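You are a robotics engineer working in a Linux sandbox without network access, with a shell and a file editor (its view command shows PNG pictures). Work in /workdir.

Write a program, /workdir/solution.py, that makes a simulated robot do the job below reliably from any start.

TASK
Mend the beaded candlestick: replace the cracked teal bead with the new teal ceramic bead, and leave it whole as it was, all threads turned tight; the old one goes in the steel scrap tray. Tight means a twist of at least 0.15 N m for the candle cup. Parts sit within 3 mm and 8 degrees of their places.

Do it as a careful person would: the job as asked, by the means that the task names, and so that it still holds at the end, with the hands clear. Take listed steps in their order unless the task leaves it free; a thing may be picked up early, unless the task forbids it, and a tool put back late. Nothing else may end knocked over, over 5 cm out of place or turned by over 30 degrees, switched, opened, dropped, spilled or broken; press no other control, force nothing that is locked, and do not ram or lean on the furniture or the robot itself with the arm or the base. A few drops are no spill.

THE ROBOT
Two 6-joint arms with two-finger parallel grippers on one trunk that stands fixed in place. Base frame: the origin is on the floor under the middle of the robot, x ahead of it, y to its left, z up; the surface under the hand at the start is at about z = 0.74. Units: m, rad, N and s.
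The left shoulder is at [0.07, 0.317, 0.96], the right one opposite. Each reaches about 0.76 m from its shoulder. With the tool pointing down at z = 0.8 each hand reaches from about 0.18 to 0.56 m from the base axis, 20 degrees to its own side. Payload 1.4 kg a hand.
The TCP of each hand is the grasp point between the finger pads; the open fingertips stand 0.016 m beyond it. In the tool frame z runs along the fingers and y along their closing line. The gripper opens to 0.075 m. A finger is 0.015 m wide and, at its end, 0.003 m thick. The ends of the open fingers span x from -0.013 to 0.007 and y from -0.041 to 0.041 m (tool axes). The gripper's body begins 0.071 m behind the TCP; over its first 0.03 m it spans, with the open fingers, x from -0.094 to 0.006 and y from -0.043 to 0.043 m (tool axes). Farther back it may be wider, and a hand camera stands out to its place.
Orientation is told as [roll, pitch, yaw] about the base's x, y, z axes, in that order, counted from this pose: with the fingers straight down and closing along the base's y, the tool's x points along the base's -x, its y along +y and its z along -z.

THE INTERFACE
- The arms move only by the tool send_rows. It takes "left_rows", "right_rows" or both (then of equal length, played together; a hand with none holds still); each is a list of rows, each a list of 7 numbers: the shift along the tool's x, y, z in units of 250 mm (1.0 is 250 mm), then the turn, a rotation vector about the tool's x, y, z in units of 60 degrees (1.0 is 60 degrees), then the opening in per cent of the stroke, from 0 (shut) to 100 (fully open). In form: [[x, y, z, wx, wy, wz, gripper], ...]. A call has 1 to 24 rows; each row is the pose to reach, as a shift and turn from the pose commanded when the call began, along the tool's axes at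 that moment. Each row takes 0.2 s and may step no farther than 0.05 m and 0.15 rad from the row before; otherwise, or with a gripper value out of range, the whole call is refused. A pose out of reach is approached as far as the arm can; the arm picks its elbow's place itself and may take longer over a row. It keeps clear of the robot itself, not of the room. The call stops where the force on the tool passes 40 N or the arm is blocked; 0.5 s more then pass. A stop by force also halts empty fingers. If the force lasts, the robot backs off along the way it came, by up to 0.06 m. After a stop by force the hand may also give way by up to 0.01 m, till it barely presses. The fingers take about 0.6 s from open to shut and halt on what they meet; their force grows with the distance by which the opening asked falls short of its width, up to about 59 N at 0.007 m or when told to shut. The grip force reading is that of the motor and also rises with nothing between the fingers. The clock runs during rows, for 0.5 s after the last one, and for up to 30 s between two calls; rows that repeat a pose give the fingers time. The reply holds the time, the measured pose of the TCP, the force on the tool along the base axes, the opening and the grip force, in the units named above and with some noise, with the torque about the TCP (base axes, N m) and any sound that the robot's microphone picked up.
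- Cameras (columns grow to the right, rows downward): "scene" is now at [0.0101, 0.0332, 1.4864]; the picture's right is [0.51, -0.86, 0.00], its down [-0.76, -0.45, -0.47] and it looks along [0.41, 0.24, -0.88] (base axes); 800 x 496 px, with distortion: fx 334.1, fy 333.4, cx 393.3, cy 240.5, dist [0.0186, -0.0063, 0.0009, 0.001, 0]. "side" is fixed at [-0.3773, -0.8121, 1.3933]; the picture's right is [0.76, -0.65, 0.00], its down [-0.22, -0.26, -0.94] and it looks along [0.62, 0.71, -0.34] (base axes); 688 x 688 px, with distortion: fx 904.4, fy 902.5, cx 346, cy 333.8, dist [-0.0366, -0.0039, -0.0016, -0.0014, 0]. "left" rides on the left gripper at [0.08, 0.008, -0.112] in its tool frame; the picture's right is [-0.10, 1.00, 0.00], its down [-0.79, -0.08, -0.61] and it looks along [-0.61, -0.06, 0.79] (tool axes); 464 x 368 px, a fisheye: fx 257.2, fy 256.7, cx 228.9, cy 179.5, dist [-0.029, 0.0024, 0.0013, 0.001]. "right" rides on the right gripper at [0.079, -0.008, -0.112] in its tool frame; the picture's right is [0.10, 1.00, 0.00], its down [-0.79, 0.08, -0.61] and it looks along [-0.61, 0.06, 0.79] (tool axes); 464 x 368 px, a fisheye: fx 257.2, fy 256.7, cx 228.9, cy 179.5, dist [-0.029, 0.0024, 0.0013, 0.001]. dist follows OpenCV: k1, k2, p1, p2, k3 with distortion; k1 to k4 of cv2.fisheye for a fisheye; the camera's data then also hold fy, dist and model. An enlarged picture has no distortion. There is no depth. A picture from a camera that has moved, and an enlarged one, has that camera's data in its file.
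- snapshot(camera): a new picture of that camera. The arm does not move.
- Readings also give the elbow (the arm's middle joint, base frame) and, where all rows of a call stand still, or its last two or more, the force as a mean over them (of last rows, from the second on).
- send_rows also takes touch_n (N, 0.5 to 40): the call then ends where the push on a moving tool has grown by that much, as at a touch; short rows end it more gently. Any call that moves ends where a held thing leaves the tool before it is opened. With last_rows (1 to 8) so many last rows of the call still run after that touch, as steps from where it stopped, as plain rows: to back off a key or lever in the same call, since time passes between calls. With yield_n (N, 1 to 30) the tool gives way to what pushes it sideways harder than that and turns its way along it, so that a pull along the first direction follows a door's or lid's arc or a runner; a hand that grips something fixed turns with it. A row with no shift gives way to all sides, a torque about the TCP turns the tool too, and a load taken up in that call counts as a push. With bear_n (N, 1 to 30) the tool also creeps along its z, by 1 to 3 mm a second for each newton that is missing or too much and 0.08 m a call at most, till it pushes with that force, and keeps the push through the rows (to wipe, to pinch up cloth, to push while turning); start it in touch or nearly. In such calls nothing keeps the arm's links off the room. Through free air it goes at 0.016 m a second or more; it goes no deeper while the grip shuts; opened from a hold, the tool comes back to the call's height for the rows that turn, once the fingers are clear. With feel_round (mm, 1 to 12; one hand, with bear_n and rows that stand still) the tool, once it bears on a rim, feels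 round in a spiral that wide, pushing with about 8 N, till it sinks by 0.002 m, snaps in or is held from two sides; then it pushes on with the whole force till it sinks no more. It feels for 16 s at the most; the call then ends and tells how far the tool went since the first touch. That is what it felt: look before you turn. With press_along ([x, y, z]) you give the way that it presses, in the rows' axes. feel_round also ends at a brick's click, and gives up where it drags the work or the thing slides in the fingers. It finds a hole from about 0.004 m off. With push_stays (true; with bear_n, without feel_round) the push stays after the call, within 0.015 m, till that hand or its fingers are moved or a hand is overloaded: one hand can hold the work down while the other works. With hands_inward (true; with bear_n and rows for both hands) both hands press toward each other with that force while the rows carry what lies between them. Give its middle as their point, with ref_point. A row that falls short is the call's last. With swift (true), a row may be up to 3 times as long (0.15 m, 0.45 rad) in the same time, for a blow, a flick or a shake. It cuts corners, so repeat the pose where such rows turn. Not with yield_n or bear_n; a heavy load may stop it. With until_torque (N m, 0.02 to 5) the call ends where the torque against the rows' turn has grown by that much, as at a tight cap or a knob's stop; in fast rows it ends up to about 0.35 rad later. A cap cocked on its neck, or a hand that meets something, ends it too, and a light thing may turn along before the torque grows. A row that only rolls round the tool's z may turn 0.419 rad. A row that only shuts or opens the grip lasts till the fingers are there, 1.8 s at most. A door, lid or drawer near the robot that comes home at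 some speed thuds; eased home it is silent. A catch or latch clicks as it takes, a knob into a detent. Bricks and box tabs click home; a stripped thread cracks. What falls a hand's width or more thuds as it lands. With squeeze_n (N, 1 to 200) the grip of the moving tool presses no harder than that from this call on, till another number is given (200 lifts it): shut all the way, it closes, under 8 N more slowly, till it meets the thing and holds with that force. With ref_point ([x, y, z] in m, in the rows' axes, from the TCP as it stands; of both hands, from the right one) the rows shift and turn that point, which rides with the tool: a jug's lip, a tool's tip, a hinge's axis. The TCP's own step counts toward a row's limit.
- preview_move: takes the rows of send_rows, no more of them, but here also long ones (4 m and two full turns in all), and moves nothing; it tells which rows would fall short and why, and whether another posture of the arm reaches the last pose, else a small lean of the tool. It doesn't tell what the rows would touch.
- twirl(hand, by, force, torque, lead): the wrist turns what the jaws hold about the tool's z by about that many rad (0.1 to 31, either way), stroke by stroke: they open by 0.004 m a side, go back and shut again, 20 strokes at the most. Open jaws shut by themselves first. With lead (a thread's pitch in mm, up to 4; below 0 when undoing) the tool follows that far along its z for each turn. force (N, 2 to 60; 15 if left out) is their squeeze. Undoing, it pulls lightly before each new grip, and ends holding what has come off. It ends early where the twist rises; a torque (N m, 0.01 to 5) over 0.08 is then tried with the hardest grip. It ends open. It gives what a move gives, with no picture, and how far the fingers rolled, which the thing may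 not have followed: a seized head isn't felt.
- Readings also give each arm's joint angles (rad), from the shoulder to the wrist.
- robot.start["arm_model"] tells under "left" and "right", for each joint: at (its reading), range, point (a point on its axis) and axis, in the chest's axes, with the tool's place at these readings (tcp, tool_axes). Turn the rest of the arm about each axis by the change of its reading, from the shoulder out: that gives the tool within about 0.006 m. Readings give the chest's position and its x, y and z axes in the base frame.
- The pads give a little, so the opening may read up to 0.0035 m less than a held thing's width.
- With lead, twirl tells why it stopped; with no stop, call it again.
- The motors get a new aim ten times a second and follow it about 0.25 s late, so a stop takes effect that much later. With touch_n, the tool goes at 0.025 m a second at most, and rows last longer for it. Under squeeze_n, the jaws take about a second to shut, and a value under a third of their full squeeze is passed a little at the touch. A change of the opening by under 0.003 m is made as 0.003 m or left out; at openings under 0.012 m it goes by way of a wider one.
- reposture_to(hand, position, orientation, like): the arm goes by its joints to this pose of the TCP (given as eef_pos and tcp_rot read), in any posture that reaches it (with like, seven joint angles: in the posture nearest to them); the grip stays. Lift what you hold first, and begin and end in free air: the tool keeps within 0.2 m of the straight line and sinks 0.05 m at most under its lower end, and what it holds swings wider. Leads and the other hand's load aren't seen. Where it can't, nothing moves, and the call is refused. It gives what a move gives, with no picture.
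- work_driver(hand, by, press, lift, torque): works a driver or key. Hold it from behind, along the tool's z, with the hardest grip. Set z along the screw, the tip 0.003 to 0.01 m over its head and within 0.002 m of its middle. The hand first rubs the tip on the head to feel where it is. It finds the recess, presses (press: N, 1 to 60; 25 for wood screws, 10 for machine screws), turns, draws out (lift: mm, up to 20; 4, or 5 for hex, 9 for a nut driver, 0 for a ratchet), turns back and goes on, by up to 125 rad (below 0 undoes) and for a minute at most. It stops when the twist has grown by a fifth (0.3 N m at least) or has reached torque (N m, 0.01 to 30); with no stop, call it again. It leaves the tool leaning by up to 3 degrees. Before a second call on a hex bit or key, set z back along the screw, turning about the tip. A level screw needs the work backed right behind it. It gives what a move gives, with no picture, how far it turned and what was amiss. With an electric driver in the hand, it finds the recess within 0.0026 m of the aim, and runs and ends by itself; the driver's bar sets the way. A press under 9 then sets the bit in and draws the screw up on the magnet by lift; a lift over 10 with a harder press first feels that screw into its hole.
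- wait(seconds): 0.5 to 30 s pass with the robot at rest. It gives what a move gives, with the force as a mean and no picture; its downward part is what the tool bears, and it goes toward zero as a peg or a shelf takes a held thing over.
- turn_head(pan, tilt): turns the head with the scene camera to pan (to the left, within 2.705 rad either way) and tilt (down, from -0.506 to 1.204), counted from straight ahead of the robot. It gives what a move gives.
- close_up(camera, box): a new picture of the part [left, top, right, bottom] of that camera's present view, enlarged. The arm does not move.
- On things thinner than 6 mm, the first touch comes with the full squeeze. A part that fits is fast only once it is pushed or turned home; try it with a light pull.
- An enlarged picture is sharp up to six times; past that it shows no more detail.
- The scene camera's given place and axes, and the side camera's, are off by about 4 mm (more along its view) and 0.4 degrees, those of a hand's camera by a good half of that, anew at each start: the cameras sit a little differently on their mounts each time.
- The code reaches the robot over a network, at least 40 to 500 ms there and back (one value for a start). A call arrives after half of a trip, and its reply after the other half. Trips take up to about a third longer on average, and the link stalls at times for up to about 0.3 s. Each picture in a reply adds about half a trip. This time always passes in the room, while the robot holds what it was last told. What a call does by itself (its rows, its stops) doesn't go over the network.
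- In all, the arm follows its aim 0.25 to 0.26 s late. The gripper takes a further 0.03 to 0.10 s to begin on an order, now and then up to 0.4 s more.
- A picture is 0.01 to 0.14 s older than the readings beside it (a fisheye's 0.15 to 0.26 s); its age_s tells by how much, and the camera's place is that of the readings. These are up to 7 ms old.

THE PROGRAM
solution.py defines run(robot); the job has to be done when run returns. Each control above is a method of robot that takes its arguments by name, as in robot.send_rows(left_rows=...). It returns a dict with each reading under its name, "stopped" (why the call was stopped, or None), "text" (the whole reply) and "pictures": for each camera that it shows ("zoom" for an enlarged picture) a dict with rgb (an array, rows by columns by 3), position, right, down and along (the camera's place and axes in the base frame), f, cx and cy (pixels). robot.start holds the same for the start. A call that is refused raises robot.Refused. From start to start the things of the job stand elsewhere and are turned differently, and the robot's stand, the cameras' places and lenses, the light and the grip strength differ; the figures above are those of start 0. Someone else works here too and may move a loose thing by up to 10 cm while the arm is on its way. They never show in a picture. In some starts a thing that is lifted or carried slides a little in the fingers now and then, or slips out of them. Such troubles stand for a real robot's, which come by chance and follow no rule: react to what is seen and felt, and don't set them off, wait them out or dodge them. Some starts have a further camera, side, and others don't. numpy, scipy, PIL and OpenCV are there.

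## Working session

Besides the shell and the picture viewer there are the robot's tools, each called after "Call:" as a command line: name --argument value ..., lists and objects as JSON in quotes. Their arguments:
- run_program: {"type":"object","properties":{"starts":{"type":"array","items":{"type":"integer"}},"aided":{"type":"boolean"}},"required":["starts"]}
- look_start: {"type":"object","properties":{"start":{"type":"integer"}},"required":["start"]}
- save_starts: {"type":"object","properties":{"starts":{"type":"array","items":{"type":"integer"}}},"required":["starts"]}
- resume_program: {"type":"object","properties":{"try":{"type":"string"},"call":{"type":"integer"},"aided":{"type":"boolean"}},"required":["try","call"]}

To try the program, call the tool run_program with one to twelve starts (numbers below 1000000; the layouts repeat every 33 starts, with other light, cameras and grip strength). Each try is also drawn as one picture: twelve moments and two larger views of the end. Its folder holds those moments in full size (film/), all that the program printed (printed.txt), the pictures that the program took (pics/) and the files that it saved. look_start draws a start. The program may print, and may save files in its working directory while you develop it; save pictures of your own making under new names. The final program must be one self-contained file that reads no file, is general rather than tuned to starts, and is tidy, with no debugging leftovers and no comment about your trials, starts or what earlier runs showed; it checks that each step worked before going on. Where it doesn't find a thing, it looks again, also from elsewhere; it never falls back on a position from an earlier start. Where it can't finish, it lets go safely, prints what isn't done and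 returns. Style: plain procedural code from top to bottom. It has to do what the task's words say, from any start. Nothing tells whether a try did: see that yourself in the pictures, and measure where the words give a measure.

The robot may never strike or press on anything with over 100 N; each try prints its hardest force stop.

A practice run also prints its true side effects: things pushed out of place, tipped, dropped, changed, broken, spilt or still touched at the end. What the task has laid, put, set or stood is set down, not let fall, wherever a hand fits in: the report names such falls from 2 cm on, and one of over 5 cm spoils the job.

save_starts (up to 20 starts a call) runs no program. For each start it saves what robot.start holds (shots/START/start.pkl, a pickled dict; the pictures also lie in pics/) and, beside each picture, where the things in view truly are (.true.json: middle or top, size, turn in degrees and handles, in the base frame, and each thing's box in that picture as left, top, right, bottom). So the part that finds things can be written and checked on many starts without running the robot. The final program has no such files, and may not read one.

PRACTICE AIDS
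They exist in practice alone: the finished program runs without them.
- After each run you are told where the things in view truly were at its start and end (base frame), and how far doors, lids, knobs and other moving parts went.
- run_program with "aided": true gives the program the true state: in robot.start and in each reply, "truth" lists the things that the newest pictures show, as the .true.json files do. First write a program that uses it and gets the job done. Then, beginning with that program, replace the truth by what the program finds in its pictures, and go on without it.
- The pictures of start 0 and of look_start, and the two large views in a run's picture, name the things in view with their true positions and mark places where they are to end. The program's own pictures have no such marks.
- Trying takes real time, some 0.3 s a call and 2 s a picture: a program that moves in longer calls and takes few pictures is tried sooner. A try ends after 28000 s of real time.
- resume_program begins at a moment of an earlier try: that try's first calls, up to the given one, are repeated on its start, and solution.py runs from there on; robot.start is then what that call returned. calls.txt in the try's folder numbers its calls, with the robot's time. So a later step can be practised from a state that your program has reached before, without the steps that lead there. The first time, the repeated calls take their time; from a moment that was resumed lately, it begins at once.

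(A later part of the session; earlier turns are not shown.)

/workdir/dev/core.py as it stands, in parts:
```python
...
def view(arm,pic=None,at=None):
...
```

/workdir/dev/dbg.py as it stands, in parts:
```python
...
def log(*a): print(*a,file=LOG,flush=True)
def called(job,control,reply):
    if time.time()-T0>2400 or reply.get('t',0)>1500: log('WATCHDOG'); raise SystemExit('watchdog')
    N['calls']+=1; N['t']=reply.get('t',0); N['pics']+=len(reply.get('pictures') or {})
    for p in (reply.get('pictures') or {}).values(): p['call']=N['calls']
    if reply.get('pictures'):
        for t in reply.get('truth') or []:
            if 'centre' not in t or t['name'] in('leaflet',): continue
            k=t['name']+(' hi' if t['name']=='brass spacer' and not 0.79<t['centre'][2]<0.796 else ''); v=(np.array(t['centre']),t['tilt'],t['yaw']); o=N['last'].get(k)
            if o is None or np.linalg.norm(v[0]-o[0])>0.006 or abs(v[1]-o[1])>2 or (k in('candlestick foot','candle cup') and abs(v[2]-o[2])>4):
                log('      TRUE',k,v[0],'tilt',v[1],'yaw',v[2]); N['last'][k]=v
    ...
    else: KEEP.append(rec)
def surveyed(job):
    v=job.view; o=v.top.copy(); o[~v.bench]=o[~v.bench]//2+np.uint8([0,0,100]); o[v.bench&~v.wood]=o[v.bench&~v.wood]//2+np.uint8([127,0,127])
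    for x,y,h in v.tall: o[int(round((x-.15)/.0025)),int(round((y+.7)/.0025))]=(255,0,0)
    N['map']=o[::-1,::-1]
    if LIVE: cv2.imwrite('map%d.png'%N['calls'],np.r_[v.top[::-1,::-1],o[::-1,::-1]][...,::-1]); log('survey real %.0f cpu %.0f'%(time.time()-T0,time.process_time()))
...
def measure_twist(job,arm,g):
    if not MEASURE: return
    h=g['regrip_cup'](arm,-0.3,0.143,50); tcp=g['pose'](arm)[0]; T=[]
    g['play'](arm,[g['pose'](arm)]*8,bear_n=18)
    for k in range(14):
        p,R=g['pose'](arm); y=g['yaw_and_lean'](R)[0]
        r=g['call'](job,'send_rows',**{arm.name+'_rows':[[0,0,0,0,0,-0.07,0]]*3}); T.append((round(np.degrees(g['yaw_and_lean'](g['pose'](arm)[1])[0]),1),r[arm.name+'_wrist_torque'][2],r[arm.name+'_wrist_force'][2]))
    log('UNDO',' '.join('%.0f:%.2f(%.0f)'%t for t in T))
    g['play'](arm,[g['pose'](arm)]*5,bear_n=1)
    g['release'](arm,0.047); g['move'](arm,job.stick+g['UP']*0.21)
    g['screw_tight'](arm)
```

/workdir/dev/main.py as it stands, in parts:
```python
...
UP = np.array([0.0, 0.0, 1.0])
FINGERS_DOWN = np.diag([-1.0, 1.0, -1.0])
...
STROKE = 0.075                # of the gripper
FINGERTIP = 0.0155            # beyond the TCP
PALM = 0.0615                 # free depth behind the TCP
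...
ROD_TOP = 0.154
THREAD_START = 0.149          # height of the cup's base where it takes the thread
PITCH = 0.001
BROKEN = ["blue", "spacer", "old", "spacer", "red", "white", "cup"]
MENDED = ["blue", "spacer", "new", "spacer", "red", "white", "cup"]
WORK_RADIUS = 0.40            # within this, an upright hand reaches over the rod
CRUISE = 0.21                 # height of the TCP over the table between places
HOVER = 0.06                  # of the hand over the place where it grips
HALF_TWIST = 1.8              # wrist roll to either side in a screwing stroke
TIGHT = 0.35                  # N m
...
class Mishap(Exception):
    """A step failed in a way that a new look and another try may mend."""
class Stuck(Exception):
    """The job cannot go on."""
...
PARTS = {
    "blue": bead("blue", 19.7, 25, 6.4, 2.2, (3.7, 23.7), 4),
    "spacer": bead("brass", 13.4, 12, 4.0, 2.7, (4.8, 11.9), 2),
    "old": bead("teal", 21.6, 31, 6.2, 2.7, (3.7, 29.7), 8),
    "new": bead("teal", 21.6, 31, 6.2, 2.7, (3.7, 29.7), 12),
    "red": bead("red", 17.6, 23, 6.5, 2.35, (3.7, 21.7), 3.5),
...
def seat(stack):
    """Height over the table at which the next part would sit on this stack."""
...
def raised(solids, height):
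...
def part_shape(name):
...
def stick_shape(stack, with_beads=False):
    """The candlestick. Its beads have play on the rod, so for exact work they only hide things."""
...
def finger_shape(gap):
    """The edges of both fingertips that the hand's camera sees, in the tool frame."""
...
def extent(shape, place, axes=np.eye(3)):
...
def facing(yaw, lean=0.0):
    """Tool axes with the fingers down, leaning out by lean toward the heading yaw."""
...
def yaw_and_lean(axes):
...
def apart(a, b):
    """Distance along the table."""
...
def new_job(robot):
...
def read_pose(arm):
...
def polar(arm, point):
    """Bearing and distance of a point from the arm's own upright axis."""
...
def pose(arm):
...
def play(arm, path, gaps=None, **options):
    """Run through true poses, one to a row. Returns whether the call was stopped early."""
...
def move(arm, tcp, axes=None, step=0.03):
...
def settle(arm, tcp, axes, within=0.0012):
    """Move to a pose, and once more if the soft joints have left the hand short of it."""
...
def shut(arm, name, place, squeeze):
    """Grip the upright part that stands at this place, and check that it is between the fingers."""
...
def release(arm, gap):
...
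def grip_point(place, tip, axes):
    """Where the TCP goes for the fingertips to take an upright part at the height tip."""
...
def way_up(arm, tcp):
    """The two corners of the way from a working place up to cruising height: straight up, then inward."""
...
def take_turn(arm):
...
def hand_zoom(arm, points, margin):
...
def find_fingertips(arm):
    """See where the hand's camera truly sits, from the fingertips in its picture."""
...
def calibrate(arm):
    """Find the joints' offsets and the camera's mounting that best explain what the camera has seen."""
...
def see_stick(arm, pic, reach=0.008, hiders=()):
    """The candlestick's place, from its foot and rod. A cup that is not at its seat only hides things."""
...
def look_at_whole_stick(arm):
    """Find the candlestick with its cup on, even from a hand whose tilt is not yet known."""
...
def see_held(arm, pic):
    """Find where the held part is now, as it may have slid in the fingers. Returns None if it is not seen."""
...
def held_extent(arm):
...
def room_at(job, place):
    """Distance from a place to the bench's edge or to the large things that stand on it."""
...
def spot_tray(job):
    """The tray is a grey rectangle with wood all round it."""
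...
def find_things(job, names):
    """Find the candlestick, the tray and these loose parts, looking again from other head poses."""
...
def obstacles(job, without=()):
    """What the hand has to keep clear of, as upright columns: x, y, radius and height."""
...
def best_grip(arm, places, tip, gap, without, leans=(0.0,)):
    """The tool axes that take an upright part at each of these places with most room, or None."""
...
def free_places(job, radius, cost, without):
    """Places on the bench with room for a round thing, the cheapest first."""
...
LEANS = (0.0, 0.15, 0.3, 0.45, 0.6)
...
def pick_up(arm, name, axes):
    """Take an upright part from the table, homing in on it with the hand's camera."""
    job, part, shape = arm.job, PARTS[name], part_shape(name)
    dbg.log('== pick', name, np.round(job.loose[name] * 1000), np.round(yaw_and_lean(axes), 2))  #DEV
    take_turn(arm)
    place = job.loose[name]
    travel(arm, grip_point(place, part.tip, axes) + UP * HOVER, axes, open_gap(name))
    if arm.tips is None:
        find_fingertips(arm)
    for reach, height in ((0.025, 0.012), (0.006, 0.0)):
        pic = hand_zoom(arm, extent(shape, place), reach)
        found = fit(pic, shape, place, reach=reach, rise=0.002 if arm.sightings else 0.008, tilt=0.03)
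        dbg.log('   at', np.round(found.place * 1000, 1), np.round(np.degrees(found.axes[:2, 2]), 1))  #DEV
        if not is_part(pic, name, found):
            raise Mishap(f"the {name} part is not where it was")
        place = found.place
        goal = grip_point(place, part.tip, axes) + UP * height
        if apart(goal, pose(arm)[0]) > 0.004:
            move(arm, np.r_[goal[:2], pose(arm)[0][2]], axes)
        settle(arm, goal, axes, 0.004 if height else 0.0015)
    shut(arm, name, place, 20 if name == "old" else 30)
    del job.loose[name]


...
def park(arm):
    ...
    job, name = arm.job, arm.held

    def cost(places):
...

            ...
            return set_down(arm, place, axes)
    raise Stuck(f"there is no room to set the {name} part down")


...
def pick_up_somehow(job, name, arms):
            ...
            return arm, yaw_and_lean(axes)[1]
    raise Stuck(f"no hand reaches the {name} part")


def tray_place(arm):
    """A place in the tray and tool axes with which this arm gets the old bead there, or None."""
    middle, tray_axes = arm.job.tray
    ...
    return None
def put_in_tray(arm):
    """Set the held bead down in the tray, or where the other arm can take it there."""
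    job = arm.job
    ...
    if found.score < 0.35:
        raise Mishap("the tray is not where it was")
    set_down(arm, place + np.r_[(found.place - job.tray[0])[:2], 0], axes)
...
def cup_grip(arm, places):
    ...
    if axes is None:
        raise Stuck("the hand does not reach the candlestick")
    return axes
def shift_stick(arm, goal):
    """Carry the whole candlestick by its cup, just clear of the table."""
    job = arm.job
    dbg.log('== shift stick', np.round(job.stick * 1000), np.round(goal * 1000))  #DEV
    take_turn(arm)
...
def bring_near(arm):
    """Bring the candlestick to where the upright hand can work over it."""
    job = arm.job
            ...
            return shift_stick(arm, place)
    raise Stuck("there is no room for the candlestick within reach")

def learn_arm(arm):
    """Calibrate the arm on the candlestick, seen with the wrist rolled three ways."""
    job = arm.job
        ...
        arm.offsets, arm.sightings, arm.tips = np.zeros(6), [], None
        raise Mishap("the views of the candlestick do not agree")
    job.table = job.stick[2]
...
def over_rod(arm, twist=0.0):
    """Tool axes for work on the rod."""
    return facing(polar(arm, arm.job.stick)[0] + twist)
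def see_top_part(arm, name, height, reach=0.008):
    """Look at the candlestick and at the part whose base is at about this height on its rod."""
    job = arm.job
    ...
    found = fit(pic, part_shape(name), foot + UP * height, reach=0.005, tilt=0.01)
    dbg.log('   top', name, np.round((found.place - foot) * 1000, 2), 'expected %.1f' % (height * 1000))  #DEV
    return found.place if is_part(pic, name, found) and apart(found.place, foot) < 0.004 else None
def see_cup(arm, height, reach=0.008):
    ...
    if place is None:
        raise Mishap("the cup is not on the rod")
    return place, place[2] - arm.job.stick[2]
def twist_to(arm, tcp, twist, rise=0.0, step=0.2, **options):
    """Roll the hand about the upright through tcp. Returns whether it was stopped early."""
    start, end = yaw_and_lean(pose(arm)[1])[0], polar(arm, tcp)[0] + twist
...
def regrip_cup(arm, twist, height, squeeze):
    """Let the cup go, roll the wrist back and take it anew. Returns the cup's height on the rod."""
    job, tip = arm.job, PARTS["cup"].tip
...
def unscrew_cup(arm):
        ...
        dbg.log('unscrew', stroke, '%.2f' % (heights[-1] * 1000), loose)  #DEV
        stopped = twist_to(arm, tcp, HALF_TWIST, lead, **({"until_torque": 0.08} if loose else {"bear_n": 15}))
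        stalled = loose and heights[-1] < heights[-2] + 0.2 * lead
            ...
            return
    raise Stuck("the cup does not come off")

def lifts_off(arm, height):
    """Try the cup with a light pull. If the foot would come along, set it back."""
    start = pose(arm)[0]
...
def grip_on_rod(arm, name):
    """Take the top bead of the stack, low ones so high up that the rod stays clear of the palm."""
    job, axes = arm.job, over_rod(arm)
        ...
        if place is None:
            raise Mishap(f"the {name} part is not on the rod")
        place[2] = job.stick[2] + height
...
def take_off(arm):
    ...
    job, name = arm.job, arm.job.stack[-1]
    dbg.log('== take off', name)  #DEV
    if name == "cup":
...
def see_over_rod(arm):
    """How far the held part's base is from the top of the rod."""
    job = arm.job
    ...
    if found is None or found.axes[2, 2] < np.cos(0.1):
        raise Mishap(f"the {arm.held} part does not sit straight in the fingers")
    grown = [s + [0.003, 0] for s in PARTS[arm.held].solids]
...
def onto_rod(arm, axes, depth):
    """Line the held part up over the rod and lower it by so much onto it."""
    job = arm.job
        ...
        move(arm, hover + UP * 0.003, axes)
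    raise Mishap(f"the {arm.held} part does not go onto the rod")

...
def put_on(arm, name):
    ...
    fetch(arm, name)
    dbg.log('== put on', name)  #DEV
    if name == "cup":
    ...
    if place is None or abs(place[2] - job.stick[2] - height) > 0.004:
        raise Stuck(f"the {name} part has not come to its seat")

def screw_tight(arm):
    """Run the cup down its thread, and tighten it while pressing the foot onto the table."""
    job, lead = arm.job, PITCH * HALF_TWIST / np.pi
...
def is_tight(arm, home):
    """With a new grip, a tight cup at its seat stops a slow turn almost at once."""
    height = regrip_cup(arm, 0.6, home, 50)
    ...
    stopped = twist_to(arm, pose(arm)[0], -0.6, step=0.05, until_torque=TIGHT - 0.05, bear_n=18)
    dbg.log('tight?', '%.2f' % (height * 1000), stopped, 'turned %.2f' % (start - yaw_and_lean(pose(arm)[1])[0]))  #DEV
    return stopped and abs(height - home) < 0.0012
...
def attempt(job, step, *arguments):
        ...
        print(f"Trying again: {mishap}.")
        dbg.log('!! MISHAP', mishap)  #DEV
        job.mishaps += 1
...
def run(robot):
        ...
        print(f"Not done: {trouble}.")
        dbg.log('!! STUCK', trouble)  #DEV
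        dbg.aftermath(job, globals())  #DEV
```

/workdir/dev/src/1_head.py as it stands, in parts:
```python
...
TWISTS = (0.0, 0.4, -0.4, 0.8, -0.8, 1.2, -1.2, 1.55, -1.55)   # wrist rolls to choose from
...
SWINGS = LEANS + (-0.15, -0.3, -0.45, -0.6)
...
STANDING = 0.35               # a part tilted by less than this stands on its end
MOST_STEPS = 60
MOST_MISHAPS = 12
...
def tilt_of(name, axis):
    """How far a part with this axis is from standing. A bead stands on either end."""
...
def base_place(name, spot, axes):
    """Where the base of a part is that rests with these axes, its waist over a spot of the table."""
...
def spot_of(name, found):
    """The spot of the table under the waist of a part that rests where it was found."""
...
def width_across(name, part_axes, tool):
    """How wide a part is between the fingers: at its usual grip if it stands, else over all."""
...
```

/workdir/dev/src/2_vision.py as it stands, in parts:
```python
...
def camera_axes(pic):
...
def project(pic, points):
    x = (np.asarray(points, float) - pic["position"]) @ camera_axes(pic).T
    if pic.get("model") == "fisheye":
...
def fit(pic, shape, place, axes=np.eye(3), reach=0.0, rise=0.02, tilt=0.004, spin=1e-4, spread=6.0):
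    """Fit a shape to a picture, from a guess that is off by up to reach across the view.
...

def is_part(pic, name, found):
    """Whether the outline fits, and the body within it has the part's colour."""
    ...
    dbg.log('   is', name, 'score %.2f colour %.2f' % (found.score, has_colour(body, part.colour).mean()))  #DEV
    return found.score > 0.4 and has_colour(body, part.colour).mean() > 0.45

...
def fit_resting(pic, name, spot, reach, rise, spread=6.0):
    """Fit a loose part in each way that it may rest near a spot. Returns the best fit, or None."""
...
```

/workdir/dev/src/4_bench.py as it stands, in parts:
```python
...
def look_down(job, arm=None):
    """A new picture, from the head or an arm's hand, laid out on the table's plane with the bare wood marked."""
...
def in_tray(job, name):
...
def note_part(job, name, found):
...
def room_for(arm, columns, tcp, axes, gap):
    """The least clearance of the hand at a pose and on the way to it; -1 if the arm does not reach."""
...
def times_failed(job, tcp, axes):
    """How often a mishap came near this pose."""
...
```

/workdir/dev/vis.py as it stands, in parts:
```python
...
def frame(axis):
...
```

```bash
cd /workdir/dev; cat > src/5_steps.py <<'E'
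# ---------------------------------------------------------------- picking and placing

def open_gap(name):
    return min(PARTS[name].width + 0.018, STROKE)


def loose_grip(job, name, spot, axes):
    """The TCP's place and the opening for taking a loose part. One that lies is taken at its waist."""
    if name not in job.lying:
        return grip_point(spot, PARTS[name].tip, axes), open_gap(name)
    part_axes = job.lying[name]
    waist = base_place(name, spot, part_axes) + part_axes[:, 2] * PARTS[name].waist
    return grip_point(spot, waist[2] - spot[2] - 0.01, axes), width_across(name, part_axes, axes) + 0.016


def pick_up(arm, name, axes):
    """Take a part from the table, homing in on it with the hand's camera.

    Returns False if it rests otherwise than was thought, so that the grip has to be planned anew.
    """
    job, shape = arm.job, part_shape(name)
    spot, part_axes = job.loose[name], job.lying.get(name, np.eye(3))
    dbg.log('== pick', name, arm.name, np.round(spot * 1000), np.round(yaw_and_lean(axes), 2), np.round(part_axes[:, 2], 2))  #DEV
    take_turn(arm)
    tcp, gap = loose_grip(job, name, spot, axes)
    travel(arm, tcp + UP * HOVER, axes, gap)
    if arm.tips is None:
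        find_fingertips(arm)
    rise = 0.002 if arm.sightings else 0.008
    found = fit_resting(hand_zoom(arm, extent(shape, spot), 0.025), name, spot, 0.025, rise)
    if found is None:
        raise Mishap(f"the {name} part is not where it was")
    note_part(job, name, found)
    dbg.log('   at', np.round(spot_of(name, found) * 1000, 1), np.round(found.axes[:, 2], 2))  #DEV
    if tilt_of(name, job.lying.get(name, np.eye(3))[:, 2] @ part_axes) > 0.25 or apart(job.loose[name], spot) > 0.025:
        return False
    tcp = loose_grip(job, name, spot_of(name, found), axes)[0]
    if apart(tcp, pose(arm)[0]) > 0.004:
        move(arm, np.r_[tcp[:2], pose(arm)[0][2]], axes)
    settle(arm, tcp + UP * 0.012, axes, 0.004)
    pic = hand_zoom(arm, extent(shape, found.place, found.axes), 0.006)
    found = fit(pic, shape, found.place, found.axes, reach=0.006, rise=rise, tilt=0.03)
    dbg.log('   at', np.round(spot_of(name, found) * 1000, 1), np.round(found.axes[:, 2], 2))  #DEV
    if not is_part(pic, name, found, 0.33):
        raise Mishap(f"the {name} part is not where it was")
    settle(arm, loose_grip(job, name, spot_of(name, found), axes)[0], axes, 0.0015)
    shut(arm, name, found.place, found.axes if name in job.lying else np.eye(3))
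    del job.loose[name]
    return True


def set_down(arm, place, axes):
    """Lower the held part onto a place until it bears there, and let it go."""
    job, name = arm.job, arm.held
    dbg.log('== set', name, arm.name, np.round(place * 1000), np.round(yaw_and_lean(axes), 2))  #DEV
    travel(arm, grip_point(place, PARTS[name].tip, axes) + UP * HOVER, axes)
    see_held(arm, hand_zoom(arm, held_extent(arm), 0.012))
    points = held_extent(arm)
    lowest = min(points[:, 2].min(), extent(finger_shape(arm.width), *pose(arm))[:, 2].min() - 0.001)
    goal = pose(arm)[0] + place - np.r_[points.mean(0)[:2], lowest]
    move(arm, goal + UP * 0.008, axes, 0.015)
    move(arm, goal - UP * 0.001, axes, 0.004)
    job.loose[name], job.lying[name] = place, axes @ arm.grasp[1]
    if tilt_of(name, job.lying[name][:, 2]) < (STANDING if name == "cup" else 0.8):
        del job.lying[name]
    release(arm, arm.width + 0.012)
    move(arm, goal + UP * 0.05, axes, 0.015)


def tilts_left(name, held_axis):
    """For each lean of the hand, the tilt of a part that has this axis in the tool frame."""
    return np.array([tilt_of(name, facing(0.0, lean) @ held_axis) for lean in SWINGS])


def put_by(arm, taker):
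    """Stand the held part as upright as may be on a free place where the taker's upright hand can have it."""
    job, name = arm.job, arm.held
    part, onward = PARTS[name], job.tray[0] if name == "old" else job.stick

    def cost(places):
        distance = polar(taker, places)[1]
        awkward = np.maximum(0, distance - 0.41) + np.maximum(0, 0.28 - distance) + np.maximum(0, 0.28 - places[:, 0])
        crowding = sum(np.maximum(0, 0.1 - apart(places, other)) for other in job.loose.values())
        hemmed = np.maximum(0, 0.08 - room_at(job, places))
        way = (apart(places, pose(arm)[0]) + apart(places, onward)) / 2
        usable = (apart(places, job.stick) > 0.11) & (distance < 0.47) & (places[:, 0] > 0.23)
        usable &= polar(arm, places)[1] < 0.6
        return np.where(usable, way + 3 * crowding + 2 * awkward + 2 * hemmed, np.inf)

    places = free_places(job, part.radius, cost)
    for k in np.argsort(tilts_left(name, arm.grasp[1][:, 2]) + 0.1 * np.abs(SWINGS))[:4]:
        for place in places:
            axes = best_grip(arm, [place], part.tip, arm.width + 0.012, leans=[SWINGS[k]])
            if axes is not None and best_grip(taker, [place], part.tip, open_gap(name)) is not None:
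                return set_down(arm, place, axes)
    raise Stuck(f"there is no room to set the {name} part down")


def bring(taker, name):
    """Take a part that lies on its side, or is out of the taker's upright reach, and stand it on a better place."""
    job, plans = taker.job, []
    spot, axis = job.loose[name], job.lying.get(name, np.eye(3))[:, 2]
    for arm in job.arms:
        bearing, twists = polar(arm, spot)[0], TWISTS
        if abs(axis[2]) < 0.94:
            twists = np.arctan2(axis[1], axis[0]) - bearing + np.arange(-4, 5) * np.pi / 2
        for axes in [facing(bearing + twist, lean) for twist in twists if abs(twist) < 1.75 for lean in SWINGS]:
            yaw, lean = yaw_and_lean(axes)
            cost = (tilts_left(name, axes.T @ axis).min() + 0.2 * abs(lean) + 0.02 * abs(yaw - bearing)
                    + 0.15 * (arm is not job.worker) + 0.3 * times_failed(job, spot, axes))
            plans.append((cost, arm, axes))
    columns = obstacles(job, name)
    for least in (0.005, -0.005):
        for _, arm, axes in sorted(plans, key=lambda plan: plan[0]):
            tcp, gap = loose_grip(job, name, spot, axes)
            if room_for(arm, columns, tcp, axes, gap) > least:
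                if pick_up(arm, name, axes):
                    put_by(arm, taker)
                return
    raise Stuck(f"no hand reaches the {name} part")


def fetch(arm, name):
    """Take a loose part with the hand upright, or else bring that a step nearer. Returns whether it is held."""
    job = arm.job
    axes = None if name in job.lying else best_grip(arm, [job.loose[name]], PARTS[name].tip, open_gap(name), name)
    if axes is None:
        bring(arm, name)
        return False
    return pick_up(arm, name, axes)


def tray_place(arm):
    """A place in the tray and tool axes with which this arm gets the old bead there, or None."""
    middle, tray_axes = arm.job.tray
    toward = tray_axes.T @ np.r_[arm.points[0, :2] - middle[:2], 0]
    for room, leans in (([0, 0, 0], LEANS[:4]), ([0.02, 0.012, 0], LEANS), ([0, 0, 0], LEANS[4:])):
        place = middle + tray_axes @ np.clip(toward, np.negative(room), room) + UP * 0.002
        axes = best_grip(arm, [place], PARTS["old"].tip, PARTS["old"].width + 0.012, "old", leans)
        if axes is not None:
            return place, axes
    return None


def tray_arm(job):
    """The arm that takes the old bead to the tray."""
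    for arm in sorted(job.arms, key=lambda arm: arm is not job.worker):
        if tray_place(arm):
            return arm
    raise Stuck("no hand reaches the tray")


def put_in_tray(arm):
    """Set the held bead down in the tray, or where the other arm can take it there."""
    job = arm.job
    if tray_arm(job) is arm:
        place, axes = tray_place(arm)
        travel(arm, *way_up(arm, grip_point(place, PARTS["old"].tip, axes), axes)[1])
        if not spot_tray(job, look_down(job, arm)):
            raise Mishap("the tray is not where it was")
    if tray_arm(job) is arm:
        set_down(arm, *tray_place(arm))
    else:
        put_by(arm, tray_arm(job))


# ---------------------------------------------------------------- the whole candlestick

def shift_stick(arm, goal):
    """Carry the whole candlestick by its cup, just clear of the table."""
    job, cup_base = arm.job, seat(arm.job.stack[:-1])
    dbg.log('== shift stick', np.round(job.stick * 1000), np.round(goal * 1000))  #DEV
    tip = cup_base + PARTS["cup"].tip
    axes = best_grip(arm, [job.stick, goal], tip, open_gap("cup"), "stick", LEANS)
    if axes is None:
        raise Stuck("the hand does not reach the candlestick")
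    take_turn(arm)
    travel(arm, grip_point(job.stick, tip, axes) + UP * 0.04, axes, STROKE)
    if arm.tips is None:
        find_fingertips(arm)
    for height in (0.012, 0.0):
        found = look_at_whole_stick(arm)[1]
        cup = found.place + found.axes[:, 2] * cup_base
        job.stick = cup - UP * cup_base
        settle(arm, grip_point(job.stick, tip, axes) + UP * height, axes, 0.004 if height else 0.0015)
    shut(arm, "cup", cup)
    job.home = job.stick if job.home is None else job.home
    start, shift = pose(arm)[0], np.r_[(goal - job.stick)[:2], 0]
    move(arm, start + UP * 0.012, axes, 0.004)
    move(arm, start + shift + UP * 0.009, axes, 0.01)
    move(arm, start + shift - UP * 0.001, axes, 0.003)
    job.stick = job.stick + shift
    release(arm, STROKE)
    move(arm, start + shift + UP * 0.04, axes, 0.015)
    found = look_at_whole_stick(arm)[1]
    job.stick = found.place + (found.axes[:, 2] - UP) * cup_base


def bring_near(arm):
    """Bring the candlestick to where the upright hand can work over it."""
    job = arm.job

    def cost(places):
        distance = polar(arm, places)[1]
        crowding = sum(np.maximum(0, 0.13 - apart(places, other)) for other in job.loose.values())
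        usable = (distance < WORK_RADIUS - 0.012) & (distance > 0.27) & (places[:, 0] > 0.26)
        return np.where(usable, apart(places, job.stick) + crowding, np.inf)

    columns = obstacles(job, "stick")
    for place in free_places(job, 0.05, cost, "stick"):
        way = np.linspace(job.stick, place, 12)[3:]
        if (apart(way[:, None], columns) - columns[:, 2]).min() > 0.06:
            return shift_stick(arm, place)
    raise Stuck("there is no room for the candlestick within reach")


def learn_arm(arm):
    """Calibrate the arm on the candlestick, seen with the wrist rolled three ways."""
    job = arm.job
    take_turn(arm)
    arm.offsets, arm.sightings = np.zeros(6), []
    for twist in (0.0, 1.1, -1.1):
        travel(arm, job.stick + UP * 0.215, over_rod(arm, twist + 0.6 * spare_twist(job)), STROKE)
        if arm.tips is None:
            find_fingertips(arm)
        pic, found = look_at_whole_stick(arm)
        point = found.place + 0.12 * found.axes[:, 2] - pic["position"]
        arm.sightings.append((read_pose(arm), camera_axes(pic) @ point, camera_axes(pic) @ found.axes[:, 2]))
        job.stick, misfit = calibrate(arm)
    if arm.tips is None or misfit > 2:
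        arm.tips = None
        raise Mishap("the views of the candlestick do not agree")
    job.table, job.learnt = job.stick[2], True


# ---------------------------------------------------------------- on the rod

def over_rod(arm, twist):
    """Tool axes for work on the rod."""
    return facing(polar(arm, arm.job.stick)[0] + twist)


def spare_twist(job):
    """A wrist roll that changes with each mishap at the candlestick, so that the next try has another view."""
    return (0.0, 0.5, -0.5)[sum(apart(place, job.stick) < 0.03 for place, _ in job.shunned) % 3]


def see_top_part(arm, name, height, reach=0.008):
    """Look at the candlestick and at the part whose base is at about this height on its rod."""
    job = arm.job
    stick = extent(stick_shape([]), job.stick)
    pic = hand_zoom(arm, np.r_[stick, extent(part_shape(name), job.stick + UP * height)], reach)
    foot = see_stick(arm, pic, reach, raised(PARTS[name].solids, height))
    found = fit(pic, part_shape(name), foot + UP * height, reach=0.005, tilt=0.01)
    dbg.log('   top', name, np.round((found.place - foot) * 1000, 2), 'expected %.1f' % (height * 1000))  #DEV
    is_there = apart(found.place, foot) < 0.004 and abs(found.place[2] - foot[2] - height) < 0.005
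    return found.place if is_part(pic, name, found) and is_there else None


def see_cup(arm, reach=0.008):
    """The cup's place on the rod. Its height over the foot's base is noted."""
    place = see_top_part(arm, "cup", arm.job.cup_height, reach)
    if place is None:
        raise Mishap("the cup is not on the rod")
    arm.job.cup_height = place[2] - arm.job.stick[2]
    return place


def twist_to(arm, tcp, twist, rise=0.0, step=0.2, **options):
    """Roll the hand about the upright through tcp. Returns whether it was stopped early."""
    start, end = yaw_and_lean(pose(arm)[1])[0], polar(arm, tcp)[0] + twist
    count = int(np.clip(np.ceil(abs(end - start) / step), 1, 24))
    end = start + np.clip(end - start, -count * step, count * step)
    stopped = play(arm, [(tcp + UP * rise * k / count, facing(start + (end - start) * k / count))
                         for k in range(1, count + 1)], **options)
    if "bear_n" in options and not stopped:
        play(arm, [pose(arm)] * 5, bear_n=1)
    return stopped


def regrip_cup(arm, twist):
    """Let the cup go, roll the wrist back and take it anew. Returns the cup's height on the rod."""
    job, tip = arm.job, PARTS["cup"].tip
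    if arm.held:
        release(arm, open_gap("cup"))
        clear = grip_point(job.stick + UP * job.cup_height, tip + 0.004, FINGERS_DOWN)
        move(arm, clear)
        twist_to(arm, clear, twist, step=0.3, swift=True)
    else:
        take_turn(arm)
        travel(arm, job.stick + UP * CRUISE, over_rod(arm, twist), STROKE)
        move(arm, grip_point(see_cup(arm, 0.025), tip + 0.004, FINGERS_DOWN), over_rod(arm, twist), 0.015)
    place = see_cup(arm)
    settle(arm, grip_point(place, tip, FINGERS_DOWN), over_rod(arm, twist), 0.002)
    shut(arm, "cup", place)
    return job.cup_height


def unscrew_cup(arm):
    """Undo the cup stroke by stroke until it lifts off. While it is tight, the foot is pressed onto the table."""
    lead, heights = PITCH * HALF_TWIST / np.pi, []
    for _ in range(24):
        heights.append(regrip_cup(arm, -HALF_TWIST))
        if heights[-1] > THREAD_START - 0.0004 and lifts_off(arm, heights[-1]):
            return
        loose = heights[-1] > heights[0] + 0.0002 or heights[-1] > THREAD_START - 0.004
        dbg.log('unscrew', len(heights), '%.2f' % (heights[-1] * 1000), loose)  #DEV
        stopped = twist_to(arm, pose(arm)[0], HALF_TWIST, lead, **({"until_torque": 0.08} if loose else {"bear_n": 15}))
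        stalled = loose and len(heights) > 1 and heights[-1] < heights[-2] + 0.2 * lead
        if (stopped or stalled or heights[-1] + lead > THREAD_START - 0.0001) and lifts_off(arm, heights[-1] + lead):
            return
    raise Stuck("the cup does not come off")


def lifts_off(arm, height):
    """Try the cup with a light pull. If the foot would come along, set it back."""
    start = pose(arm)[0]
    move(arm, start + UP * 0.008, step=0.003)
    if pose(arm)[0][2] > start[2] + 0.004:
        place = see_top_part(arm, "cup", height + 0.0065)
        if place is not None and place[2] - arm.job.stick[2] > height + 0.003:
            return True
    move(arm, pose(arm)[0] - UP * 0.008, step=0.003)
    return False


def grip_on_rod(arm, name):
    """Take the top bead of the stack, low ones so high up that the rod stays clear of the palm."""
    job, axes = arm.job, over_rod(arm, spare_twist(arm.job))
    height = seat(job.stack[:-1])
    tip = max(PARTS[name].tip, ROD_TOP - PALM - FINGERTIP - height + 0.001)
    take_turn(arm)
    travel(arm, job.stick + UP * 0.19, axes, open_gap(name))
    for reach, above in ((0.025, 0.012), (0.006, 0.0)):
        place = see_top_part(arm, name, height, reach)
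        if place is None:
            raise Mishap(f"the {name} part is not on the rod")
        place[2] = job.stick[2] + height
        if apart(place, pose(arm)[0]) > 0.004:
            move(arm, np.r_[place[:2], pose(arm)[0][2]], axes)
        settle(arm, grip_point(place, tip, axes) + UP * above, axes, 0.004 if above else 0.0015)
    shut(arm, name, place)


def take_off(arm):
    """Take the top part off the rod: the old bead to the tray, the others to a place near by."""
    job, name = arm.job, arm.job.stack[-1]
    dbg.log('== take off', name)  #DEV
    if name == "cup":
        unscrew_cup(arm)
    else:
        grip_on_rod(arm, name)
    job.stack.pop()
    move(arm, np.r_[pose(arm)[0][:2], job.table + CRUISE - 0.005], step=0.012)
    if name == "old":
        put_in_tray(arm)
    else:
        put_by(arm, arm)


def see_over_rod(arm):
    """How far the held part's base is from the top of the rod."""
    job = arm.job
    pic = hand_zoom(arm, np.r_[extent(stick_shape([]), job.stick), held_extent(arm)], 0.015)
    found = see_held(arm, pic)
    if found is None or found.axes[2, 2] < np.cos(0.1):
        raise Mishap(f"the {arm.held} part does not sit straight in the fingers")
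    grown = [s + [0.003, 0] for s in PARTS[arm.held].solids]
    foot = see_stick(arm, pic, 0.022, raised(grown, found.place[2] - job.stick[2]))
    dbg.log('   over', np.round((found.place - foot - UP * ROD_TOP) * 1000, 1))  #DEV
    return found.place - foot - UP * ROD_TOP


def onto_rod(arm, axes, depth):
    """Line the held part up over the rod and lower it by so much onto it."""
    job = arm.job
    travel(arm, job.stick + UP * (ROD_TOP + 0.016) - axes @ arm.grasp[0], axes)
    for nudge in (0.0, 0.0, 0.0015, -0.0015):
        aim = axes[:, 0] * nudge + UP * 0.006
        for _ in range(4):
            miss = see_over_rod(arm) - aim
            if np.linalg.norm(miss[:2]) < 0.001 and abs(miss[2]) < 0.011:
                break
            move(arm, pose(arm)[0] - miss, axes)
            miss = np.zeros(3)
        hover = pose(arm)[0] - miss
        move(arm, hover - UP * (0.006 + depth), axes, 0.003)
        miss = see_over_rod(arm)
        if miss[2] < -0.003 and np.linalg.norm(miss[:2]) < 0.004:
            return miss
        move(arm, hover + UP * 0.003, axes)
    raise Mishap(f"the {arm.held} part does not go onto the rod")


def put_on(arm):
    """Lower the held part down the rod to its seat. The cup stays in the hand, on its thread."""
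    job, name = arm.job, arm.held
    dbg.log('== put on', name)  #DEV
    if name == "cup":
        onto_rod(arm, over_rod(arm, HALF_TWIST), ROD_TOP - THREAD_START + 0.001)
        job.stack.append(name)
        job.cup_height = THREAD_START
        return
    axes, height = over_rod(arm, spare_twist(job)), seat(job.stack)
    miss = onto_rod(arm, axes, 0.008)
    goal = pose(arm)[0] - miss + UP * (height - ROD_TOP)
    goal[2] = max(goal[2], job.stick[2] + ROD_TOP - PALM)
    move(arm, goal + UP * 0.004, axes, 0.012)
    move(arm, goal, axes, 0.004)
    job.lost, job.loose[name] = name, job.stick
    release(arm, arm.width + 0.012)
    move(arm, np.r_[goal[:2], job.table + 0.19], axes, 0.02)
    if not found_on_rod(arm):
        raise Mishap(f"the {name} part has not come to its seat")


def found_on_rod(arm):
    """Look whether the part that last left the fingers sits on the rod, and if so add it to the stack."""
    job, name = arm.job, arm.job.lost
    height = THREAD_START if name == "cup" else seat(job.stack)
    if see_top_part(arm, name, height, 0.015) is None:
        return False
    job.stack.append(name)
    del job.loose[name]
    job.lost, job.cup_height = None, THREAD_START
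    return True


def screw_tight(arm):
    """Run the cup down its thread, and tighten it while pressing the foot onto the table."""
    job, lead = arm.job, PITCH * HALF_TWIST / np.pi
    home, heights = seat(job.stack[:-1]), []
    for _ in range(30):
        heights.append(job.cup_height if arm.held and not heights else regrip_cup(arm, HALF_TWIST))
        dbg.log('screw', len(heights), '%.2f' % (heights[-1] * 1000))  #DEV
        if len(heights) > 5 and heights[-1] > heights[-5] - lead:
            break
        tcp = pose(arm)[0]
        if heights[-1] > home + lead + 0.0007:
            twist_to(arm, tcp, -HALF_TWIST, -lead - 0.0005, until_torque=0.15)
        elif twist_to(arm, tcp, -HALF_TWIST, -lead, 0.1, until_torque=TIGHT, bear_n=20) and is_tight(arm, home):
            job.tight = True
            release(arm, open_gap("cup"))
            move(arm, job.stick + UP * CRUISE, step=0.015)
            return
    raise Mishap("the cup does not run down its thread and get tight")


def is_tight(arm, home):
    """With a new grip, a tight cup at its seat stops a slow turn almost at once."""
    height = regrip_cup(arm, 0.6)
    start = yaw_and_lean(pose(arm)[1])[0]  #DEV
    stopped = twist_to(arm, pose(arm)[0], -0.6, step=0.05, until_torque=TIGHT - 0.05, bear_n=20)
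    dbg.log('tight?', '%.2f' % (height * 1000), stopped, 'turned %.2f' % (start - yaw_and_lean(pose(arm)[1])[0]))  #DEV
    return stopped and abs(height - home) < 0.0012


# ---------------------------------------------------------------- the job

def empty_hand(arm):
    """Get the hand off the candlestick, and stand what it holds on the table."""
    job = arm.job
    if arm.held == "cup" and "cup" in job.stack:
        move(arm, np.r_[pose(arm)[0][:2], job.table + job.cup_height + arm.grasp[0][2]], step=0.004)
        release(arm, STROKE)
    if job.stick is not None and apart(pose(arm)[0], job.stick) < 0.03:
        move(arm, np.r_[pose(arm)[0][:2], max(pose(arm)[0][2], job.table + CRUISE)], step=0.012)
    if arm.held:
        put_by(arm, arm)


def take_stock(job):
    """At the start and after a mishap: empty the hands, and look afresh where everything is."""
    for arm in job.arms:
        empty_hand(arm)
    if job.lost and apart(job.loose[job.lost], job.stick) < 0.05:
        take_turn(job.worker)
        travel(job.worker, job.stick + UP * CRUISE, over_rod(job.worker, spare_twist(job)), STROKE)
        found_on_rod(job.worker)
    find_things(job)
    if not job.learnt and job.home is None:
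        job.worker = min(job.arms, key=lambda arm: polar(arm, job.stick)[1])
    job.unsure = False


def next_step(job):
    """Do what the state of the job calls for."""
    arm = job.worker
    if job.unsure:
        take_stock(job)
    elif job.stack == BROKEN and polar(arm, job.stick)[1] > WORK_RADIUS + 0.025 * job.learnt:
        bring_near(arm)
    elif not job.learnt:
        learn_arm(arm)
    elif "old" in job.stack:
        take_off(arm)
    elif not in_tray(job, "old"):
        arm = tray_arm(job)
        if fetch(arm, "old"):
            put_in_tray(arm)
    elif job.stack != MENDED:
        if fetch(arm, MENDED[len(job.stack)]):
            put_on(arm)
    elif not job.tight:
        screw_tight(arm)
        dbg.measure_twist(job, arm, globals())  #DEV
    elif job.home is not None:
        if apart(job.stick, job.home) > 0.015:
            shift_stick(arm, np.r_[job.home[:2], job.table])
        job.home = None
    else:
        find_things(job)
        job.done = in_tray(job, "old")


def give_up(job, reason):
    """Set down what is held, take the hands away, and tell what is left to do."""
    for arm in job.arms:
        for step in (empty_hand, tuck):
            try:
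                step(arm)
            except (Mishap, Stuck) as trouble:
                print(f"The {arm.name} hand could not get clear: {trouble}.")
    left = ["the cracked bead is not in the tray"] * (job.tray is None or not in_tray(job, "old"))
    left += ["the candlestick is not rebuilt with the new bead"] * (job.stack != MENDED)
    left += ["the cup is not tight"] * (not job.tight)
    print(f"Not done, because {reason}: {', '.join(left) or 'the last check is open'}.")
    dbg.log('!! STUCK', reason)  #DEV


def run(robot):
    job, mishaps = new_job(robot), 0
    dbg.begin(job, globals())  #DEV
    for _ in range(MOST_STEPS):
        try:
            next_step(job)
        except Stuck as trouble:
            return give_up(job, trouble)
        except Mishap as mishap:
            dbg.log('!! MISHAP', mishap)  #DEV
            mishaps += 1
            if mishaps > MOST_MISHAPS:
                return give_up(job, mishap)
            print(f"Looking again, because {mishap}.")
            job.unsure, job.shunned = True, job.shunned + ([job.aim] if job.aim else [])
        if job.done:
            return print("Done: the new bead is on, the cup is tight and the cracked bead is in the tray.")
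    return give_up(job, "it takes too many steps")
E
python3 - <<'E'
def sub(path, pairs):
    s=open(path).read()
    for a,b in pairs:
        assert s.count(a)==1,(path,a,s.count(a))
        s=s.replace(a,b)
    open(path,'w').write(s)
sub('/workdir/dev/src/2_vision.py',[('def is_part(pic, name, found):','def is_part(pic, name, found, least=0.4):'),('return found.score > 0.4 and','return found.score > least and')])
sub('/workdir/dev/dbg.py',[
('''def surveyed(job):
    v=job.view; o=v.top.copy(); o[~v.bench]=o[~v.bench]//2+np.uint8([0,0,100]); o[v.bench&~v.wood]=o[v.bench&~v.wood]//2+np.uint8([127,0,127])
    for x,y,h in v.tall: o[int(round((x-.15)/.0025)),int(round((y+.7)/.0025))]=(255,0,0)''',
'''def rested(name,fits,holes,merits):
    k=np.argsort(merits)[::-1][:4]
    log('   rests',name,' | '.join('%s s%.2f h%.2f'%(np.round(fits[i].axes[:,2],2),fits[i].score,holes[i]) for i in k),'|| up s%.2f h%.2f'%(fits[0].score,holes[0]))
DROPS={}
def begin(job,g):
    """development only: let go of parts in the air to practise the recovery"""
    if not DROPS: return
    travel=g['travel']; left=dict(DROPS); g['MOST_MISHAPS']=30; g['MOST_STEPS']=120
    def dropping(arm,tcp,axes,gap=None):
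        if arm.held and left.get(arm.held,0)>0 and g['apart'](tcp,job.stick)>0.05 and g['pose'](arm)[0][2]>job.table+0.15:
            left[arm.held]-=1; p,R=g['pose'](arm); rng=np.random.default_rng(int(job.now['t']*10))
            d=np.r_[(tcp-p)[:2],0]; d*=min(1,0.13/np.linalg.norm(d)); y=g['yaw_and_lean'](R)[0]
            g['move'](arm,p+d,g['facing'](y,rng.uniform(.1,.5)),0.02)
            g['move'](arm,p+d-[0,0,rng.uniform(.03,.1)],None,0.02)
            log('   (test drop)'); g['play'](arm,[g['pose'](arm)]*3,[.075]*3); g['play'](arm,[g['pose'](arm)]*5,[0.]*5)
        return travel(arm,tcp,axes,gap)
    g['travel']=dropping
def surveyed(job,v):
    bench=job.bench.room>0; o=v.top.copy(); o[~bench]=o[~bench]//2+np.uint8([0,0,100]); o[bench&~v.wood]=o[bench&~v.wood]//2+np.uint8([127,0,127])
    for x,y,h in job.bench.tall: cv2.circle(o,(int(round((y+.7)/.0025)),int(round((x-.15)/.0025))),1,(255,int(255*(1-h/.27)),0),-1)'''),
("h=g['regrip_cup'](arm,-0.3,0.143,50)","h=g['regrip_cup'](arm,-0.3)"),
("if 'centre' not in t or t['name'] in('leaflet',): continue","if 'centre' not in t: continue"),
])
E
sh build.sh; python3 -m pyflakes main.py 2>/dev/null | head; cat x_survey.py; sed -n 1,30p t14.py
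```

```text
1559 ../solution.py


def run(robot):
    job = new_job(robot)
    try:
        find_things(job, ["new"])
    except Stuck as e:
        print('STUCK', e)
    pickle = __import__('pickle')
    pickle.dump(dict(pic={k: v for k, v in job.view.pic.items() if isinstance(k, str)}, stick=job.stick, tray=job.tray, loose=job.loose, truth=robot.start.get('truth'), now=job.now.get('truth')), open('survey.pkl', 'wb'))
    T = {t['name']: t for t in robot.start['truth'] + (job.now.get('truth') or [])}
    def d(p, n):
        return np.round((np.array(p)[:2] - np.array(T[n]['centre'])[:2]) * 1000) if p is not None and n in T else None
    print('stick', d(job.stick, 'candlestick foot'), 'tray', d(job.tray[0] if job.tray else None, 'steel scrap tray'), 'new', d(job.loose.get('new'), 'teal ceramic bead'))
from core import *
import glob,json,sys
sys.argv=sys.argv[:1]
exec(open('t13.py').read().split('ims=[]')[0])
for s in range(0,33):
    S=pickle.load(open(f'/workdir/shots/{s}/start.pkl','rb')); top=top_view(S['pictures']['scene'],0.74); wood,ref=masks(top)
    t=cv2.GaussianBlur(top,(0,0),1.0); r,g,b=t.transpose(2,0,1); u=np.log(b/g); v=np.log(g/r)
    n,lab,st,_=cv2.connectedComponentsWithStats(wood.astype(np.uint8)); big=(lab==1+st[1:,4].argmax())
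    big=cv2.erode(cv2.morphologyEx(big.astype(np.uint8),cv2.MORPH_CLOSE,np.ones((1,1))),np.ones((7,7)))>0
    clip=(r>248)&(g>205)&(b<215); big|=cv2.erode(clip.astype(np.uint8),np.ones((5,5)))>0
    u0,v0=np.median(u[big]),np.median(v[big])
    lf=(GRID[...,0]>0.7)&(np.abs(GRID[...,1]-0.15)<0.15)&~wood&(t.sum(2)>380)&(np.abs(v-v0-0.07)<0.1); lf=cv2.erode(lf.astype(np.uint8),np.ones((3,3)))>0
    print(s,'u0 %.2f v0 %.2f'%(u0,v0),'wood u',np.round(np.percentile(u[big]-u0,[.2,99,99.8]),2),'v',np.round(np.percentile(v[big]-v0,[.2,99.8]),2),'leaf u',np.round(np.percentile(u[lf]-u0,[5,50]),2) if lf.sum()>50 else '')
```

```bash
cd /workdir; ls; ls dev dev/src runs | head -120; wc -l dev/src/*.py; cat dev/build.sh
```

```text
__pycache__
dev
pics
runs
shots
solution.py
start0
dev:
P1.pkl
__pycache__
bad.py
build.sh
c.png
cal.pkl
cal2.pkl
core.py
dbg.py
e1.py
e10.py
e11.py
e12.py
e2.py
e3.py
e4.py
e5.py
e6.py
e7.py
e8.py
e9.py
fit2.pkl
fit4.pkl
fit6.pkl
hdr.py
lib0.py
m.png
m0.png
m1.png
m2.png
main.py
mont.py
shapes.py
showfit.py
src
src_v1
src_v2
st3.pkl
st4.pkl
summ.py
summ.txt
summ2.py
t1.py
t10.py
t11.py
t12.py
t13.py
t14.py
t15.py
t16.py
t17.py
t2.py
t3.py
t4.py
t4b.py
t5.py
t6.py
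t7.py
t8.py
t9.py
vis.py
x_prev.py
x_survey.py

dev/src:
1_head.py
2_vision.py
3_arms.py
4_bench.py
5_steps.py

runs:
003_start1
004_start0
005_start2
005_start4
005_start6
006_start22
007_start1
008_start1
009_start1
010_start1
011_start1
012_start1
013_start1
014_start1
015_start1
016_start0
016_start1
016_start16
016_start23
016_start28
016_start7
017_start0
017_start1
017_start16
017_start7
018_start13
018_start2
018_start25
018_start27
018_start28
018_start3
018_start30
018_start4
018_start5
018_start6
018_start7
018_start9
019_start6
  189 dev/src/1_head.py
  210 dev/src/2_vision.py
  339 dev/src/3_arms.py
  273 dev/src/4_bench.py
  548 dev/src/5_steps.py
 1559 total
#!/bin/sh
# build.sh [final]: join the sources; final strips the development lines
cd /workdir/dev; cat src/[1-9]*.py > main.py
if [ "$1" = final ]; then grep -v '#DEV$' main.py > ../solution.py; else cp main.py ../solution.py; fi
python3 -m py_compile ../solution.py && wc -l ../solution.py
```

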